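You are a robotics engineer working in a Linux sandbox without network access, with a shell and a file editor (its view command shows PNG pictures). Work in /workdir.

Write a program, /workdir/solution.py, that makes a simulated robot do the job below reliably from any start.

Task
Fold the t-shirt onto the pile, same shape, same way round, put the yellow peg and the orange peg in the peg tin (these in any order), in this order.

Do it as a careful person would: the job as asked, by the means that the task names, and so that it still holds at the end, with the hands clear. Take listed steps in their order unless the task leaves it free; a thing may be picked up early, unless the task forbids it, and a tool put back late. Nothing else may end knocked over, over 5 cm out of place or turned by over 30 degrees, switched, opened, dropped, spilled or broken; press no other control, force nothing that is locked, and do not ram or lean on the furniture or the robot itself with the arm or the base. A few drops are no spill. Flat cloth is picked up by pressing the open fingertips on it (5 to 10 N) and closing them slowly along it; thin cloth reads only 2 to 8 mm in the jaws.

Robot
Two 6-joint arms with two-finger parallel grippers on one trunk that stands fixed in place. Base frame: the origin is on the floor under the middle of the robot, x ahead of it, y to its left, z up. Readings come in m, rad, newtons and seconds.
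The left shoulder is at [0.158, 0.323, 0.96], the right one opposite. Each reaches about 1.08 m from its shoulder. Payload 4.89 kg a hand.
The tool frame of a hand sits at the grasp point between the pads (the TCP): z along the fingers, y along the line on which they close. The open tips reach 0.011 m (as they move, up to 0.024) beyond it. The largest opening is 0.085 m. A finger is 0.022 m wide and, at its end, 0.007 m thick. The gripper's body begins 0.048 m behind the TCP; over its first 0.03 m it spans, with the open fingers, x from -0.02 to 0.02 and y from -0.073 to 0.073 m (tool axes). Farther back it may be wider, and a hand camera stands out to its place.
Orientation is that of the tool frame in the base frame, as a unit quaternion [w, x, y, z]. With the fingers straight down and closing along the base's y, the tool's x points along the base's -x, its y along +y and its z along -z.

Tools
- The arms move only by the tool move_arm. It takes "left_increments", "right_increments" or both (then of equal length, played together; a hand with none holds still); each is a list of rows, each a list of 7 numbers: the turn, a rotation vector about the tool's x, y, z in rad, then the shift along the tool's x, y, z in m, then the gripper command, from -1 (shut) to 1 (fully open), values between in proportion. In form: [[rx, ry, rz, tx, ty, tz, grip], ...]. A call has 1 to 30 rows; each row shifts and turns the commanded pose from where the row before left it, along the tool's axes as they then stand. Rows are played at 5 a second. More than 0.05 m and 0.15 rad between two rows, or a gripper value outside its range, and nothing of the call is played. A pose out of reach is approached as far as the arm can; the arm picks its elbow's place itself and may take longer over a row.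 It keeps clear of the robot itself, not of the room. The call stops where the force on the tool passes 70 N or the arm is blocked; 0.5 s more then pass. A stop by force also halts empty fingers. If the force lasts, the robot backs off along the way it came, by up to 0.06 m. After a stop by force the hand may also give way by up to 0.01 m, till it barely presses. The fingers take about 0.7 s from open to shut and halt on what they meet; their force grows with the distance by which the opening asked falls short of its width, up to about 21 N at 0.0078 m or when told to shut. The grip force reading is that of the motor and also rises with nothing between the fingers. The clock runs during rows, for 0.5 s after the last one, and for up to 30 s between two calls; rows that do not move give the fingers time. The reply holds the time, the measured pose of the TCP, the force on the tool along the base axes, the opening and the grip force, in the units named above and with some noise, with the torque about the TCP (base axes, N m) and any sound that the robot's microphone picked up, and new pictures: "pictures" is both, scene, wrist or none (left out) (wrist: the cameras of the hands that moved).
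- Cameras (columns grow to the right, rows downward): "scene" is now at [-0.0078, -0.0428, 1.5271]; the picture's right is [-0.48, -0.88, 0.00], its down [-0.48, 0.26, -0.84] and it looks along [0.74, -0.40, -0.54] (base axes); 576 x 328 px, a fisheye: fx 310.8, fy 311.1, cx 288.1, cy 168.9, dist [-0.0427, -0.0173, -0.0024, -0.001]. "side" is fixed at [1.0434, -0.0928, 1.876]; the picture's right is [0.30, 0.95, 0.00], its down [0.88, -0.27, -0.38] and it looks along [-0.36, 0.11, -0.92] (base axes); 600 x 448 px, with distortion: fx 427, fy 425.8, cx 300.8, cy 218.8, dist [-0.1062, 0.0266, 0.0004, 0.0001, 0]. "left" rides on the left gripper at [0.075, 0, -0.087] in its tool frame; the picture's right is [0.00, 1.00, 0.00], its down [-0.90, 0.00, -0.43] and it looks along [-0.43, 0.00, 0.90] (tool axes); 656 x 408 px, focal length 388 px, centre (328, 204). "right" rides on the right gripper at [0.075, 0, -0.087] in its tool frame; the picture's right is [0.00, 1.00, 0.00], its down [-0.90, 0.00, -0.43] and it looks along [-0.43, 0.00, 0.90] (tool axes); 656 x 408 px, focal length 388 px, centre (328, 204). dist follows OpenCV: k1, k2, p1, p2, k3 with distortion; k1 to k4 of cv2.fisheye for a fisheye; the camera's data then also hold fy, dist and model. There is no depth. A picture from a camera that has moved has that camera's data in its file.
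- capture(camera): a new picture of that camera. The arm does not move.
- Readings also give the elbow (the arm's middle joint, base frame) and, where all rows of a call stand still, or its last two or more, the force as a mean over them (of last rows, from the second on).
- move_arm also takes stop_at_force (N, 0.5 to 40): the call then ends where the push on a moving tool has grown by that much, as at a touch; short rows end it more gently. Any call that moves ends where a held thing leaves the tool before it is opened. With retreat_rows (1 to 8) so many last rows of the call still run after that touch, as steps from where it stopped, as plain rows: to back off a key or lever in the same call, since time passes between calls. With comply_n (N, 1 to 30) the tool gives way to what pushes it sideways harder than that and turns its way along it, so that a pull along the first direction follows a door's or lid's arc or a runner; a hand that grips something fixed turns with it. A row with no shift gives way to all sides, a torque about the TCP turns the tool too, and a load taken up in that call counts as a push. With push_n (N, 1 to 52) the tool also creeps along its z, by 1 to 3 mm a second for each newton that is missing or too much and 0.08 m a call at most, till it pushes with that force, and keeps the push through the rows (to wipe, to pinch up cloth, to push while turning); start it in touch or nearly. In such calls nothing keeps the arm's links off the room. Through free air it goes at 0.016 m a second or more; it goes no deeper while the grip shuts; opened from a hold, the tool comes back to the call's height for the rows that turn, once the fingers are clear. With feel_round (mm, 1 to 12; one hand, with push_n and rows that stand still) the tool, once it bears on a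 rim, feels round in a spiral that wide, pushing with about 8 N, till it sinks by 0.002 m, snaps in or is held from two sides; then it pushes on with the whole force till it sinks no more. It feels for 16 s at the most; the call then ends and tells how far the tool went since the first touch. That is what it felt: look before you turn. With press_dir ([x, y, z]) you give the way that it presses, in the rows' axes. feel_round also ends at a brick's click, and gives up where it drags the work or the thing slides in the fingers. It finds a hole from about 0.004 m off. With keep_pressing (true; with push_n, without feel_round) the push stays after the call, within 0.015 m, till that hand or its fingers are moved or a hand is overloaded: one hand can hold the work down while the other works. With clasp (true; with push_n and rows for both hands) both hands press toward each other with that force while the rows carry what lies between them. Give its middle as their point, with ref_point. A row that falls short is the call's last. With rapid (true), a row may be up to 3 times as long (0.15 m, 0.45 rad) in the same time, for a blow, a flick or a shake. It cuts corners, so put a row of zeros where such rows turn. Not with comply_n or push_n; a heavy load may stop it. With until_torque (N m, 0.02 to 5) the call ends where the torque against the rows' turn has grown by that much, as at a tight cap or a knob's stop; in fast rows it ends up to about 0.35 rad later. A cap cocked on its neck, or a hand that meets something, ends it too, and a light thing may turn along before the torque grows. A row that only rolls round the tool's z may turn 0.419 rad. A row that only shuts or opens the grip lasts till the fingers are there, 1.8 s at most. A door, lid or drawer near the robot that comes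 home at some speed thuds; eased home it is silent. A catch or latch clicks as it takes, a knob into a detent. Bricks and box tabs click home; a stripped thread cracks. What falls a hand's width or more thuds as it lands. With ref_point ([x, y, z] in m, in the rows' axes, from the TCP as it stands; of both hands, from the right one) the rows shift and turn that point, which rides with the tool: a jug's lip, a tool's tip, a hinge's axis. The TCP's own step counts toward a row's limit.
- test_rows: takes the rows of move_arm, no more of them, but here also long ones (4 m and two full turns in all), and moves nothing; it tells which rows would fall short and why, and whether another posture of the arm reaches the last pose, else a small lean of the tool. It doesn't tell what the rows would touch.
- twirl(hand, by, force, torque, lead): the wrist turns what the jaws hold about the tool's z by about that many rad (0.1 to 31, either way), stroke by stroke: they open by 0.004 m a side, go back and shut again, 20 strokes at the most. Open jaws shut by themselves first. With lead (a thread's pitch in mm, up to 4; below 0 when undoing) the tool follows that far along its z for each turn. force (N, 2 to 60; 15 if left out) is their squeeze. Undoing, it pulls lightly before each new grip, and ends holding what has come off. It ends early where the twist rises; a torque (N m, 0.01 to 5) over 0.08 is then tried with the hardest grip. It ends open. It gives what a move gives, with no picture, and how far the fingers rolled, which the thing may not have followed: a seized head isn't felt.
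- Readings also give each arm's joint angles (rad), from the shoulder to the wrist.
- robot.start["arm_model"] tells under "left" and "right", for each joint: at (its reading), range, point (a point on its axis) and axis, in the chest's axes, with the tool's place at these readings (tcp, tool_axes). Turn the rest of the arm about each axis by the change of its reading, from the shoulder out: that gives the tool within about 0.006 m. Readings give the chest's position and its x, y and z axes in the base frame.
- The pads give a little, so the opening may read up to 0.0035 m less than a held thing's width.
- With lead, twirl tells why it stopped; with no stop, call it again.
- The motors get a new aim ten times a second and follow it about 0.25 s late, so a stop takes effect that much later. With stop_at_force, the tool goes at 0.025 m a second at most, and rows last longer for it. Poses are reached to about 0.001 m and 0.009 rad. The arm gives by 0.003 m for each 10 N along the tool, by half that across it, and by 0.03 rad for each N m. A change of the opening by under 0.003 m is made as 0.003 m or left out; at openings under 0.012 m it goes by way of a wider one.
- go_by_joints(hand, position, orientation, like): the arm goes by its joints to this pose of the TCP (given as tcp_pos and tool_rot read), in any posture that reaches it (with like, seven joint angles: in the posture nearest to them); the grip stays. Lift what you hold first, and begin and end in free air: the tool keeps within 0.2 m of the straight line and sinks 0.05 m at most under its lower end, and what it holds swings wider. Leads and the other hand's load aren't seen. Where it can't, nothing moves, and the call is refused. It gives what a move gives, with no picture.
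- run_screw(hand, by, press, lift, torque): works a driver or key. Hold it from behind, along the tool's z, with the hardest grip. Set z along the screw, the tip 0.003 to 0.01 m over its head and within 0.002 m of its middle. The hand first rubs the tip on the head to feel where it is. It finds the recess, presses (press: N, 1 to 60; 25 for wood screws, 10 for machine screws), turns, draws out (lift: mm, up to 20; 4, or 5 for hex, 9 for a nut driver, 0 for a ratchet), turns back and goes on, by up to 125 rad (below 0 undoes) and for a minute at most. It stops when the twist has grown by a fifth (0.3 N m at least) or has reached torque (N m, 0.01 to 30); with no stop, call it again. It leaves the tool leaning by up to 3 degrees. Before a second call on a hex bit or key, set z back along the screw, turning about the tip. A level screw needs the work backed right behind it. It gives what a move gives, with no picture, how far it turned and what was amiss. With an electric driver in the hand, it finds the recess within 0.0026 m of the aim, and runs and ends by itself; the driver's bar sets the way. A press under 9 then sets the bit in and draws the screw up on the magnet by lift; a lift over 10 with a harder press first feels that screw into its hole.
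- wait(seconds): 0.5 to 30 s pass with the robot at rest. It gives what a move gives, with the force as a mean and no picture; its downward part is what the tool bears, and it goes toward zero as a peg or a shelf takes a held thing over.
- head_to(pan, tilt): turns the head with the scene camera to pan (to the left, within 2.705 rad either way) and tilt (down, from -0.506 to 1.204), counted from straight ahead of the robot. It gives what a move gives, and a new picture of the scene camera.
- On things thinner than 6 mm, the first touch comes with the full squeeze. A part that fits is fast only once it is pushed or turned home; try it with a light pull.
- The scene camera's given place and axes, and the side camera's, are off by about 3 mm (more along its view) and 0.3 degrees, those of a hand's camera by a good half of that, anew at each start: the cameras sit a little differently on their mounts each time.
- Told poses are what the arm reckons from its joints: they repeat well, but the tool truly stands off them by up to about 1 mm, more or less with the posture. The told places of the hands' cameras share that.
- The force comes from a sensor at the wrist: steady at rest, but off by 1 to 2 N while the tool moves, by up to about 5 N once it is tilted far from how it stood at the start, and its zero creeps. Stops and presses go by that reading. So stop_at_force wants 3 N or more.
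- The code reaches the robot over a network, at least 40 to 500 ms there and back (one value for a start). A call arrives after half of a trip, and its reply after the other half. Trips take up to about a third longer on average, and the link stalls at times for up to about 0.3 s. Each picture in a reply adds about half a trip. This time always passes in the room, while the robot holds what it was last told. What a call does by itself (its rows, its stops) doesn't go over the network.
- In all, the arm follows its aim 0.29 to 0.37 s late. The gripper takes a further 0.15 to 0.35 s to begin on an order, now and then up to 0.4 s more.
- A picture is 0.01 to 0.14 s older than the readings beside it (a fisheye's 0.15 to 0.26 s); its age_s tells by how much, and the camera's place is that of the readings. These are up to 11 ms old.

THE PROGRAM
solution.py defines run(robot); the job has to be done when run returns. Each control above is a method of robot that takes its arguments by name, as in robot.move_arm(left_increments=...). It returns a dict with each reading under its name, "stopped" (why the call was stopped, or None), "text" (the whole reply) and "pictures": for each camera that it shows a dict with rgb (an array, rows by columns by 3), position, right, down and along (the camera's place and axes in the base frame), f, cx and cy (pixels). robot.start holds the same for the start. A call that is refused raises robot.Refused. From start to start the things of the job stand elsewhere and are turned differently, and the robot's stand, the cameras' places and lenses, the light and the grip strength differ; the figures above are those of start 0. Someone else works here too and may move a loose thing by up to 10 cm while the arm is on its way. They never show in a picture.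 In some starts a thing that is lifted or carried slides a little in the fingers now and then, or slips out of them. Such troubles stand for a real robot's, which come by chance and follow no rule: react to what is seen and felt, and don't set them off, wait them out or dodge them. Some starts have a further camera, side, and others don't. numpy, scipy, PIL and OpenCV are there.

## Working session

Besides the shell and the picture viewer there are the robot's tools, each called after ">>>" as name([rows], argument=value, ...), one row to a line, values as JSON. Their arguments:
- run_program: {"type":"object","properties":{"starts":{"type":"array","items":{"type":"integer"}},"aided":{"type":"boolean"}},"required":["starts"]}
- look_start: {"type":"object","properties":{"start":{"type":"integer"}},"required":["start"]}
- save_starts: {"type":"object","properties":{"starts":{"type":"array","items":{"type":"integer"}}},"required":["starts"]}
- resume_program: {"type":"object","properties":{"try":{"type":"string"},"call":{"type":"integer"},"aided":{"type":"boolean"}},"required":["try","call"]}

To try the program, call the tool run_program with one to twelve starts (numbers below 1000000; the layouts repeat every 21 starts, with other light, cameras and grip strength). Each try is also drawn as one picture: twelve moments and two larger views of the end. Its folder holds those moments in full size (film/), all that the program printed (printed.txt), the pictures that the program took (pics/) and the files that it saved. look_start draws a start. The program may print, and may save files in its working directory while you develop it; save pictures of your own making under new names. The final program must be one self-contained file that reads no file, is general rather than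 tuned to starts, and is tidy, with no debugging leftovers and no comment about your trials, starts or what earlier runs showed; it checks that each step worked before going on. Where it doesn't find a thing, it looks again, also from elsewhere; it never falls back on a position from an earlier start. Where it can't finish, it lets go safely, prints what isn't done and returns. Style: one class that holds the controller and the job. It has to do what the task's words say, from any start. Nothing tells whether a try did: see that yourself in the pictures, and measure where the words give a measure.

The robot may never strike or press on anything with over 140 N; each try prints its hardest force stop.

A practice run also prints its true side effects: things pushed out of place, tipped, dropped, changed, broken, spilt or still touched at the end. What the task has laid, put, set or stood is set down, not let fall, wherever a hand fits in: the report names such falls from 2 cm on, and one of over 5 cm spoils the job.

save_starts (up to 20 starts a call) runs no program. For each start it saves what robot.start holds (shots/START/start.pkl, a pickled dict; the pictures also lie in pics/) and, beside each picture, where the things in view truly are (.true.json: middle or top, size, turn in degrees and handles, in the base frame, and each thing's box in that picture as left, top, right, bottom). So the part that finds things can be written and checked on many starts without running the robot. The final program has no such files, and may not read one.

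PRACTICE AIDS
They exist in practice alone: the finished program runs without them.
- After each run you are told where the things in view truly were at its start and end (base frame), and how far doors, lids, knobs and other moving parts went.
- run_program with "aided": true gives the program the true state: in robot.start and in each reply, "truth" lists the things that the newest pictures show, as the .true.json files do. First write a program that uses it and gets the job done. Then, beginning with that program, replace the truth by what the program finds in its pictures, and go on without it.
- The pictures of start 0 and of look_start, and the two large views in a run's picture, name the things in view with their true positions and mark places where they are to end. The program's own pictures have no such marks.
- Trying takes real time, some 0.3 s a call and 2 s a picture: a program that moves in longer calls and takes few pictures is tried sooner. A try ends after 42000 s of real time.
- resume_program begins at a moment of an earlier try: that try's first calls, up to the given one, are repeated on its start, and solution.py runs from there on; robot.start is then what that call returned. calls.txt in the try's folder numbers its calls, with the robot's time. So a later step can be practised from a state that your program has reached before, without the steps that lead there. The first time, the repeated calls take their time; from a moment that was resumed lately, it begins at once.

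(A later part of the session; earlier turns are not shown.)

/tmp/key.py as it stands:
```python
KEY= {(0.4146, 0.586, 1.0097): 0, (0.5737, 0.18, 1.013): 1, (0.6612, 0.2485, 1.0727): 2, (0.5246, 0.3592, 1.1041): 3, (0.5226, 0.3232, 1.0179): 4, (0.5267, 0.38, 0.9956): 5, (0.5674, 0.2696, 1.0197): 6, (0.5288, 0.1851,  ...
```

```bash
cd /workdir && sed -n '760,1200p' src/main.py; cat dev/log.py dev/r3.py dev/build.sh
```

```text
    def spread_line(self):
        """The line on which the heap is laid out: clear of the pile, and as far as may be between the arms."""
        between = (self.shoulder("left") + self.shoulder("right")).imag / 2
        return min(self.shirt_line, max(between + 0.08, self.pile.at.imag + 0.4))

    def spread_shirt(self):
        """Lift the heap by its ends, swing it out over the table and draw it down toward the edge."""
        line = self.spread_line()

        def hang(depth, height, slope=0.016, skew=0, stride=0.048):
            poses = {hand: Pose(complex(depth, line) + 0.13j * side * self.unit(skew * DEG),
                                height - side * slope, -side * 70 * DEG, 40 * DEG * self.unit(-side * 70 * DEG), 0.0)
                     for hand, side in SIDE.items()}
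            return {**{hand: self.in_reach(hand, pose) for hand, pose in poses.items()}, "stride": stride}

        far = next((depth for depth in np.arange(0.28, 0.2, -0.01)
                    if abs(hang(depth, 0.43)["right"].lean) < 62 * DEG), 0.2)
        self.pinch(self.heap_grips())
        if (self.carry_cloth({**{hand: self.raised(hand, self.aim[hand], 0.15) for hand in HANDS}, "stride": 0.08},
                             hang(0.1, 0.4, stride=0.08), hang(far - 0.28, 0.46, stride=0.08), {"rows": 1})
                and self.carry_cloth(hang(far, 0.43, stride=0.14), hang(far - 0.05, 0.26, stride=0.12),
                                     hang(0.09, 0.1, 0.008, 6, 0.07), hang(0.02, 0.022, 0, 11))):
            self.let_go({hand: 0.05j * side for hand, side in SIDE.items()}, 0.04)
            self.places["shirt"] = complex(0.15, line)

    def see_spread_shirt(self):
        """A grid of places on the table, and those that the shirt and its print cover; None if it is a heap."""
        at = complex(0.15, self.places["shirt"].imag - 0.02)
        picture = self.look_at(self.nearer_hand(at), at, 0.42, way=0.0)
        grid, view = self.top_view(picture, at, 0.33, 0.004, 0.0015)
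        cloth = self.patches(self.morph(self.coloured(view, "shirt") & (grid.real > -0.04), cv2.MORPH_CLOSE, 7))
        if not cloth or cloth[0].sum() * 0.0015 ** 2 < 0.045:
            return None
        return grid, cloth[0], self.print_in(view, cloth[0])

    def print_in(self, view, cloth):
        """The disc in the middle of the shirt's print."""
        mask = self.morph(self.coloured(view, "print") & cloth, cv2.MORPH_OPEN, 7)
        return (self.patches(mask) + [mask])[0]

    def hem_grips(self):
        """Grips on the corners of the hem. A shirt that is still a heap is spread out first."""
        for _ in range(3):
            spread = self.see_spread_shirt()
            if spread:
                inner = spread[0][self.morph(spread[1], cv2.MORPH_ERODE, 33)]
                grips = {}
                for hand, side in SIDE.items():
                    beyond = np.maximum(abs(inner - self.shoulder(hand)) - UPRIGHT_REACH - 0.12, 0)
                    corner = inner[np.argmax((inner / self.unit(side * 42 * DEG)).real - 10 * beyond)]
                    grips[hand] = self.grip_pose(hand, corner, 0.0, PINCH_WIDTH, play=45)
                if None in grips.values():
                    raise RuntimeError("the shirt's hem is out of reach")
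                if (grips["left"].at - grips["right"].at).imag > 0.14:
                    return grips
            self.spread_shirt()
        raise RuntimeError("the shirt would not spread out")

    def straighten_shirt(self):
        """Hang the shirt by its hem, so that its chest unrolls, and draw it back up over the table's edge."""
        grips = self.hem_grips()
        self.pinch(grips, taut=True)
        span = self.aim["left"].at - self.aim["right"].at
        start = self.aim["right"].at + span / 2

        def hang(middle, height, line=1j, stride=0.048):
            poses = {hand: Pose(middle + side * (abs(span) / 2 + 0.004) * line, height,
                                grips[hand].yaw + np.angle(line / span), 0j, 0.0) for hand, side in SIDE.items()}
            return {**{hand: self.in_reach(hand, pose) for hand, pose in poses.items()}, "stride": stride}

        def at(depth):
            return complex(depth, self.shirt_line)

        far = next((depth for depth in np.arange(0.27, 0.22, -0.005)
                    if all(abs(hang(at(depth), 0.02)[hand].lean) < 52 * DEG for hand in HANDS)), 0.22)
        if not (self.carry_cloth(hang(start - 0.02, 0.08, span / abs(span)), hang(at(0.1), 0.33, stride=0.07),
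                                 hang(at(-0.05), 0.46, stride=0.06), {"rows": 2})
                and self.carry_cloth(hang(at(-0.05), 0.27, stride=0.06), hang(at(0.06), 0.16),
                                     hang(at(far - 0.06), 0.04), hang(at(far), 0.012))):
            return False
        self.let_go({hand: 0.02j * side for hand, side in SIDE.items()})
        self.places["shirt"] = at(0.15)
        return True

    def waist(self):
        """The line on which the shirt is to be halved: its ends, and where the print lies from its middle.

        None unless the shirt lies spread out and face up.
        """
        spread = self.see_spread_shirt()
        if not spread or spread[2].sum() < 60:
            return None
        grid, cloth, disc = spread
        points = grid[cloth]
        lateral = np.median(points.imag[points.real > 0.12]) + np.arange(-0.08, 0.081, 0.01)
        hem = np.array([points.real[abs(points.imag - line) < 0.002].max(initial=0) for line in lateral])
        pairs = np.triu_indices(len(lateral), 5)
        slope = np.median(np.subtract.outer(hem, hem)[pairs] / np.subtract.outer(lateral, lateral)[pairs])
        down = self.unit(-np.arctan(slope))
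        middle = complex(np.median(hem - slope * (lateral - lateral.mean())), lateral.mean()) - HEM_HALF * down
        local = (points - middle) / down
        ends = {}
        for hand, side in SIDE.items():
            half = min((side * local.imag)[abs(local.real - ahead) < 0.003].max(initial=0) + 0.15 * ahead
                       for ahead in np.arange(0, 0.061, 0.01))
            ends[hand] = middle + 1j * side * (half - 0.022) * down
        return ends, (grid[disc].mean() - (ends["left"] + ends["right"]) / 2) / down

    def halve_onto_pile(self, least_span):
        """Lift the shirt by its waist and lay it on the pile, the hem half under the chest."""
        waist = self.waist()
        if not waist:
            return False
        ends, disc = waist
        span, middle = ends["left"] - ends["right"], (ends["left"] + ends["right"]) / 2
        if abs(span) < least_span or abs(disc + 0.075) > 0.03:
            return False
        self.pinch({hand: Pose(at, 0.0, self.wrap(np.angle(-span), -np.pi / 2), 0j, PINCH_WIDTH)
                    for hand, at in ends.items()})
        collar = self.unit(self.pile.yaw)
        first, last = np.angle(span), self.wrap(self.pile.yaw - np.pi / 2, np.pi)

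        def hold(centre, line, height, lean=0.0):
            """The left wrist leans out of the way of the right one, which works beyond it."""
            return {hand: self.in_reach(hand, Pose(centre + side * (abs(span) / 2 + 0.001) * self.unit(line), height,
                                                   self.wrap(line - np.pi, -np.pi / 4),
                                                   (hand == "left") * lean * DEG * collar, 0.0))
                    for hand, side in SIDE.items()}

        def over_pile(ahead, height):
            aside = disc.imag + PINCH_LINE - 0.002 - HALF_WIDTH
            return hold(self.pile.at + complex(ahead, aside) * collar, last, self.pile_height + height, 30)

        turn = [hold(middle + (self.pile.at - middle) * part, first + (last - first) * part, 0.31, 40 * part)
                for part in (0.0, 0.25, 0.5, 0.75)]
        if not (self.carry_cloth(hold(middle, first, 0.12), *turn, over_pile(0.125, 0.26), {"rows": 2})
                and self.carry_cloth(over_pile(0.125, 0.21), over_pile(0.03, 0.14), over_pile(-0.05, 0.06),
                                     over_pile(-0.098, 0.02))):
            return False
        self.let_go({hand: -0.03 * collar for hand in HANDS})
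        self.places["shirt"] = self.pile.at
        return True

    def tuck(self, side, line, end):
        """Lift one side of the halved shirt by this fold line, and lay it down with its flap underneath.

        The line, and the end to which the shirt is then drawn by it, count outward from the pile's middle.
        """
        collar = self.unit(self.pile.yaw)
        outward = 1j * side * collar

        def hands(inward, part, height, line=line, width=0.0):
            return {hand: self.level_in_reach(hand, Pose(
                self.pile.at + ahead * collar + (line - inward * REACH_IN * lift / TUCK_SPOTS["right"][1]) * outward,
                self.pile_height + part * lift + height, self.pile.yaw + (np.pi if hand == "right" else 0),
                SIDE[hand] * (28 if hand == "left" else 10) * DEG * collar, width))
                for hand, (ahead, lift) in TUCK_SPOTS.items()}

        self.pinch(hands(0, 0, 0, width=TUCK_WIDTH), self.pile_height)
        if not (self.carry_cloth(hands(0.35, 0.5, 0), hands(1, 1, 0), {"rows": 1}, pictures="wrist")
                and self.carry_cloth(hands(0.88, 0.7, 0), hands(0.41, 0.25, 0.005), hands(0.06, 0, 0.024),
                                     {**hands(0, 0, 0.02, end), "stride": 0.02})):
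            return False
        self.let_go({hand: 0.03 * outward for hand in HANDS})
        return True

    def print_offset(self):
        """How far the print lies to the left of the pile's middle, as seen toward the collar."""
        picture = self.look_at("right", self.pile.at, 0.3, way=self.pile.yaw + np.pi)
        grid, view = self.top_view(picture, self.pile.at, 0.25, self.pile_height + 0.015, 0.0015)
        cloth = self.patches(self.morph(self.coloured(view, "shirt"), cv2.MORPH_CLOSE, 7))
        disc = self.print_in(view, cloth[0]) if cloth else np.zeros(1)
        if disc.sum() < 60:
            raise RuntimeError("the shirt does not lie face up on the pile")
        return ((grid[disc].mean() - self.pile.at) / self.unit(self.pile.yaw)).imag

    def tuck_sides(self):
        """Fold both sides under. The fingers need the pile beneath them, so each side is drawn there first."""
        for side, target in ((1, HALF_WIDTH - PINCH_LINE), (-1, 0.0)):
            for _ in range(3):
                middle = side * self.print_offset()
                line = min(middle + HALF_WIDTH, PINCH_LINE + 0.003)
                if self.tuck(side, line, line + target - middle - TUCK_WIDTH / 3):
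                    break
            else:
                raise RuntimeError("a side of the shirt would not tuck under")

    def packet_place(self):
        at = self.pile.at
        picture = self.look_at("right", at, 0.33)
        grid, view = self.top_view(picture, at, 0.25, self.pile_height + 0.005, 0.0015)
        cover = self.coloured(view, "shirt") | self.coloured(view, "pile") & self.on_table(grid, 0.02)
        return self.rectangle(grid[self.patches(self.morph(cover, cv2.MORPH_OPEN, 7))[0]])[0]

    def bring_pile(self):
        if self.pile_home is None:
            self.see_pile(False)
            self.pile_home = self.pile
        self.slide_pile(self.pile_spot, False, self.shirt_line - 0.18, 0.02)

    def fold_shirt(self):
        self.spread_shirt()
        for least_span in (0.235, 0.21, 0.2):
            if self.straighten_shirt():
                self.bring_pile()
                if self.halve_onto_pile(least_span):
                    break
        else:
            raise RuntimeError("the shirt would not lie straight")
        self.tuck_sides()
        at, yaw = self.packet_place()
        self.packet_offset = Place((at - self.pile.at) / self.unit(self.pile.yaw),
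                                   self.wrap(yaw - self.pile.yaw, 0, np.pi / 2))

    # ------------------------------------------------------------------ the job

    def measure_table(self):
        """Feel for the table's height at a bare place."""
        spot = self.free_spot(self.places["pile"], 0.03, lambda at: np.min(
            [abs(at - place) - OUTLINES[name][2] - 0.03 for name, place in self.places.items()], axis=0) > 0)
        self.felt = self.touch(self.nearer_hand(spot), spot, 0.0)

    def prepare(self):
        self.survey()
        self.measure_table()
        self.plan_work()
        self.measure_pile()
        self.make_room()

    def restore(self):
        """Put the pile and the tin back where they stood."""
        if self.pile_home:
            self.slide_pile(self.pile_home, self.packet_offset is not None, self.shirt_line, 0.013)
        if self.tin_home:
            self.slide_tin(self.tin_home)

    def stand_back(self):
        """Set down what a hand may still hold, and draw both hands away."""
        for hand in HANDS:
            if self.aim[hand].width == 0:
                if self.holds_cloth(hand) and self.on_table(self.aim[hand].at):
                    self.move({hand: self.aim[hand]._replace(height=0.005)}, stop_at_force=4)
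                self.let_go({hand: 0j})
        self.rest()

    def do_job(self):
        steps = [(self.prepare, "making room"), (self.fold_shirt, "folding the t-shirt onto the pile"),
                 (self.restore, "putting the pile and the tin back"), (self.put_pegs_in_tin, "putting the pegs in the tin")]
        for index, (step, _) in enumerate(steps):
            try:
                step()
            except (RuntimeError, self.robot.Refused) as trouble:
                print(f"Stopped: {trouble}. Not done: {'; '.join(name for _, name in steps[index:])}.")
                break
        self.stand_back()


def run(robot):
    LaundryRobot(robot).do_job()


import time as _time, sys as _sys, traceback as _tb
np.set_printoptions(precision=3, suppress=True, linewidth=200)
class Dev(LaundryRobot):
    truth = {}
    def __init__(s, robot):
        s.t0 = _time.time(); s.n = 0; super().__init__(robot); s.note(robot.start)
    def log(s, *a): print(f"[{s.n} {s.readings['time_s']:.1f}|{_time.time()-s.t0:.0f}]", *a, flush=True)
    def note(s, r):
        for t in r.get('truth') or []: s.truth[t['name']] = t
    def true(s, name):
        key = {'tin': 'peg tin', 'shirt': 'sky', 'pile': 'red'}.get(name, name)
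        for k, t in s.truth.items():
            if key in k and 'goal' not in k:
                return f"true {s.to_table(t.get('centre', t.get('top'))):.3f} {t.get('yaw', 0) - np.angle(s.inward) / DEG:.0f}" + (
                    ' corners ' + ' '.join(f'{s.to_table(c):.3f}' for c in t['own_corners']) + f" neck {s.to_table(t['neck']):.3f} top {t.get('top_z')}" if 'own_corners' in t else '')
        return ''
    def call(s, control, **k):
        r = super().call(control, **k); s.n += 1; s.note(r)
        f = _sys._getframe(1); names = []
        while f and len(names) < 3:
            if f.f_code.co_name not in ('move', 'call', '<lambda>', '<genexpr>'): names.append(f.f_code.co_name)
            f = f.f_back
        hs = [h for h in HANDS if h + '_increments' in k]
        s.log(control, '<'.join(names), len(k[hs[0] + '_increments']) if hs else k.get('camera', ''), 'R' if k.get('rapid') else '',
              *[f"{h[0]}: {s.measured_pose(h, s.aim[h].width, 0).at:.3f} z{s.measured_pose(h, s.aim[h].width, 0).height:.3f} F{s.force(h)} o{s.opening(h)}" for h in hs])
        for l in r['text'].split('\n'):
            if not l.startswith(('time_s', 'left_', 'right_', 'chest', 'head pan', 'left joints', 'right joints', 'taken')): print('   !', l[:250])
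        return r
    def snap(s, *cams):
        for c in cams:
            try: s.call('capture', camera=c)
            except s.robot.Refused: pass
    def survey(s):
        super().survey(); s.log('>> table', s.origin, np.angle(s.inward) / DEG, np.array(s.table_ends))
        for n, p in s.places.items(): s.log('>> survey', n, f'{p:.3f}', s.true(n))
    def peg_place(s, name):
        p = super().peg_place(name); s.log('>>', name, f'{p.at:.3f} {p.yaw/DEG:.0f}', s.true(name)); return p
    def tin_place(s):
        p, size = super().tin_place(); s.log('>> tin', f'{p.at:.3f} {p.yaw/DEG:.0f} size {size:.3f}', s.true('tin')); return p, size
    def lies_in_tin(s, *a):
        x = super().lies_in_tin(*a); s.log('>> in tin', a[0], x, s.true(a[0])); return x
    def measure_pile(s):
        super().measure_pile(); s.log('>> pile', f'{s.pile.at:.3f} {s.pile.yaw/DEG:.1f} size {s.pile_size:.3f} h {s.pile_height:.4f}', s.true('pile'))
    def see_pile(s, loaded):
        super().see_pile(loaded); s.log('>> see pile', f'{s.pile.at:.3f} {s.pile.yaw/DEG:.1f}', s.true('pile'))
    def push_pile(s, goal, loaded):
        d = s.push_contact(Place(*map(np.array, s.pile)), Place(*map(np.array, goal)))
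        s.log(f'>> push {s.pile.at:.3f} {s.pile.yaw/DEG:.0f} -> {goal.at:.3f} {goal.yaw/DEG:.0f} diff {d[2]:.2f} dir {np.angle(d[0])/DEG:.0f}'); super().push_pile(goal, loaded)
    def move_peg(s, n, p, g, **k):
        x = super().move_peg(n, p, g, **k); s.log(f'>> moved {n} {p.at:.3f} -> {g.at:.3f}', x); return x
    def key(s): return KEY[min(KEY, key=lambda k: np.linalg.norm(np.subtract(k, s.robot.start['left_tcp_pos'])))]
class Try(Dev):
    film=False
    def call(s,control,**k):
        if s.film and control=='move_arm' and 'pictures' not in k: k['pictures']='scene'
        return super().call(control,**k)
    def rel(s):
        t=next((t for k,t in s.truth.items() if 'sky' in k and 'goal' not in k),None)
        if not t: return ''
        f=lambda p:f"({((s.to_table(p)-s.pile.at)/s.unit(s.pile.yaw))*1000:.0f} z{(p[2]-0.74)*1000:.0f})"
        return 'own '+' '.join(map(f,t['own_corners']))+' neck '+f(t['neck'])+' out '+' '.join(map(f,t['corners']))+f" top {t['top_z']-0.74:.3f}"
    def put_back(s): s.log('>> PUT BACK'); s.snap('left','right'); super().put_back()
    def look_at(s,*a,**k):
        f=s.film; s.film=False; p=super().look_at(*a,**k); s.film=f; return p
    def measure_table(s): super().measure_table(); s.log(f'>> felt {s.felt:.4f}',s.force('right'),s.force('left'))
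    def heap_mismatch(s,*a): x=super().heap_mismatch(*a); s.log(f'>> mismatch {x:.5f}'); return x
    def spread_shirt(s):
        s.log('>> spots',s.pile_spot,s.shirt_line,s.spread_line()); s.film=True; super().spread_shirt(); s.log('>> spread',s.true('shirt'))
    def see_spread_shirt(s):
        x=super().see_spread_shirt(); s.log('>> area',x and (x[1].sum()*0.0015**2,x[2].sum())); return x
    def straighten_shirt(s): x=super().straighten_shirt(); s.log('>> straight',x,s.true('shirt')); s.film=False; return x
    def waist(s):
        x=super().waist(); s.log('>> waist',x and (np.array([*x[0].values(),x[1]]),abs(x[0]['left']-x[0]['right'])),s.true('shirt')); s.film=True; return x
    def halve_onto_pile(s,*a): x=super().halve_onto_pile(*a); s.log('>> halved',x); return x
    def print_offset(s): o=super().print_offset(); s.log(f'>> print {o:.3f}',s.rel()); return o
    def tuck(s,*a): x=super().tuck(*a); s.log('>> tucked',x,np.array(a)); return x
    def side_look(s,at,h,way,lean):
        p=s.in_reach('right',Pose(at,h,way,lean,FULL_OPENING)); f=s.film; s.film=False; s.move(*s.travel({'right':p},0.2),{'rows':1}); s.call('capture',camera='right'); s.film=f
    def tuck_sides(s):
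        super().tuck_sides(); s.print_offset(); c=s.unit(s.pile.yaw)
        s.side_look(s.pile.at+0.17+0.12*c,0.11,2.5,0j); s.side_look(s.pile.at-0.17+0.03*c,0.08,0.0,55*DEG); s.rest()
        s.log(f'>> final pile {s.pile.at:.4f} {s.pile.yaw:.4f} {s.origin:.4f} {s.inward:.4f}'); s.film=False
    def packet_place(s):
        p=super().packet_place(); s.log(f'>> packet {p.at:.3f} {p.yaw/DEG:.0f}',s.rel(),'| red',s.true('pile'),'white',s.true('white')); return p
V1=dict(TUCK_SPOTS={"right":(0.045,0.135),"left":(-0.075,0.1)}); V2=dict(TUCK_WIDTH=0.045,PINCH_LINE=0.064); V3=dict(TUCK_SPOTS={"right":(0.058,0.15),"left":(-0.07,0.11)})
VAR={2:{},5:V1,6:V2,7:V3,13:{},15:{},18:V1,32:V2,33:V3,34:V3,36:V2,38:{}}
def run(robot):
    try:
        t=Try(robot); v=VAR.get(t.key(),{}); globals().update(v); print('>> var',t.key(),v); t.do_job()
    except Exception: print(_tb.format_exc())
    print(' '*3000)
#!/bin/bash
cd /workdir; python - <<'P' > /tmp/key.py
import pickle
print('KEY=',{tuple(pickle.load(open(f'shots/{n}/start.pkl','rb'))['left_tcp_pos']):n for n in range(40)})
P
cat src/main.py dev/log.py /tmp/key.py dev/$1 > solution.py; python -c "import solution; print(len(solution.KEY))"
```

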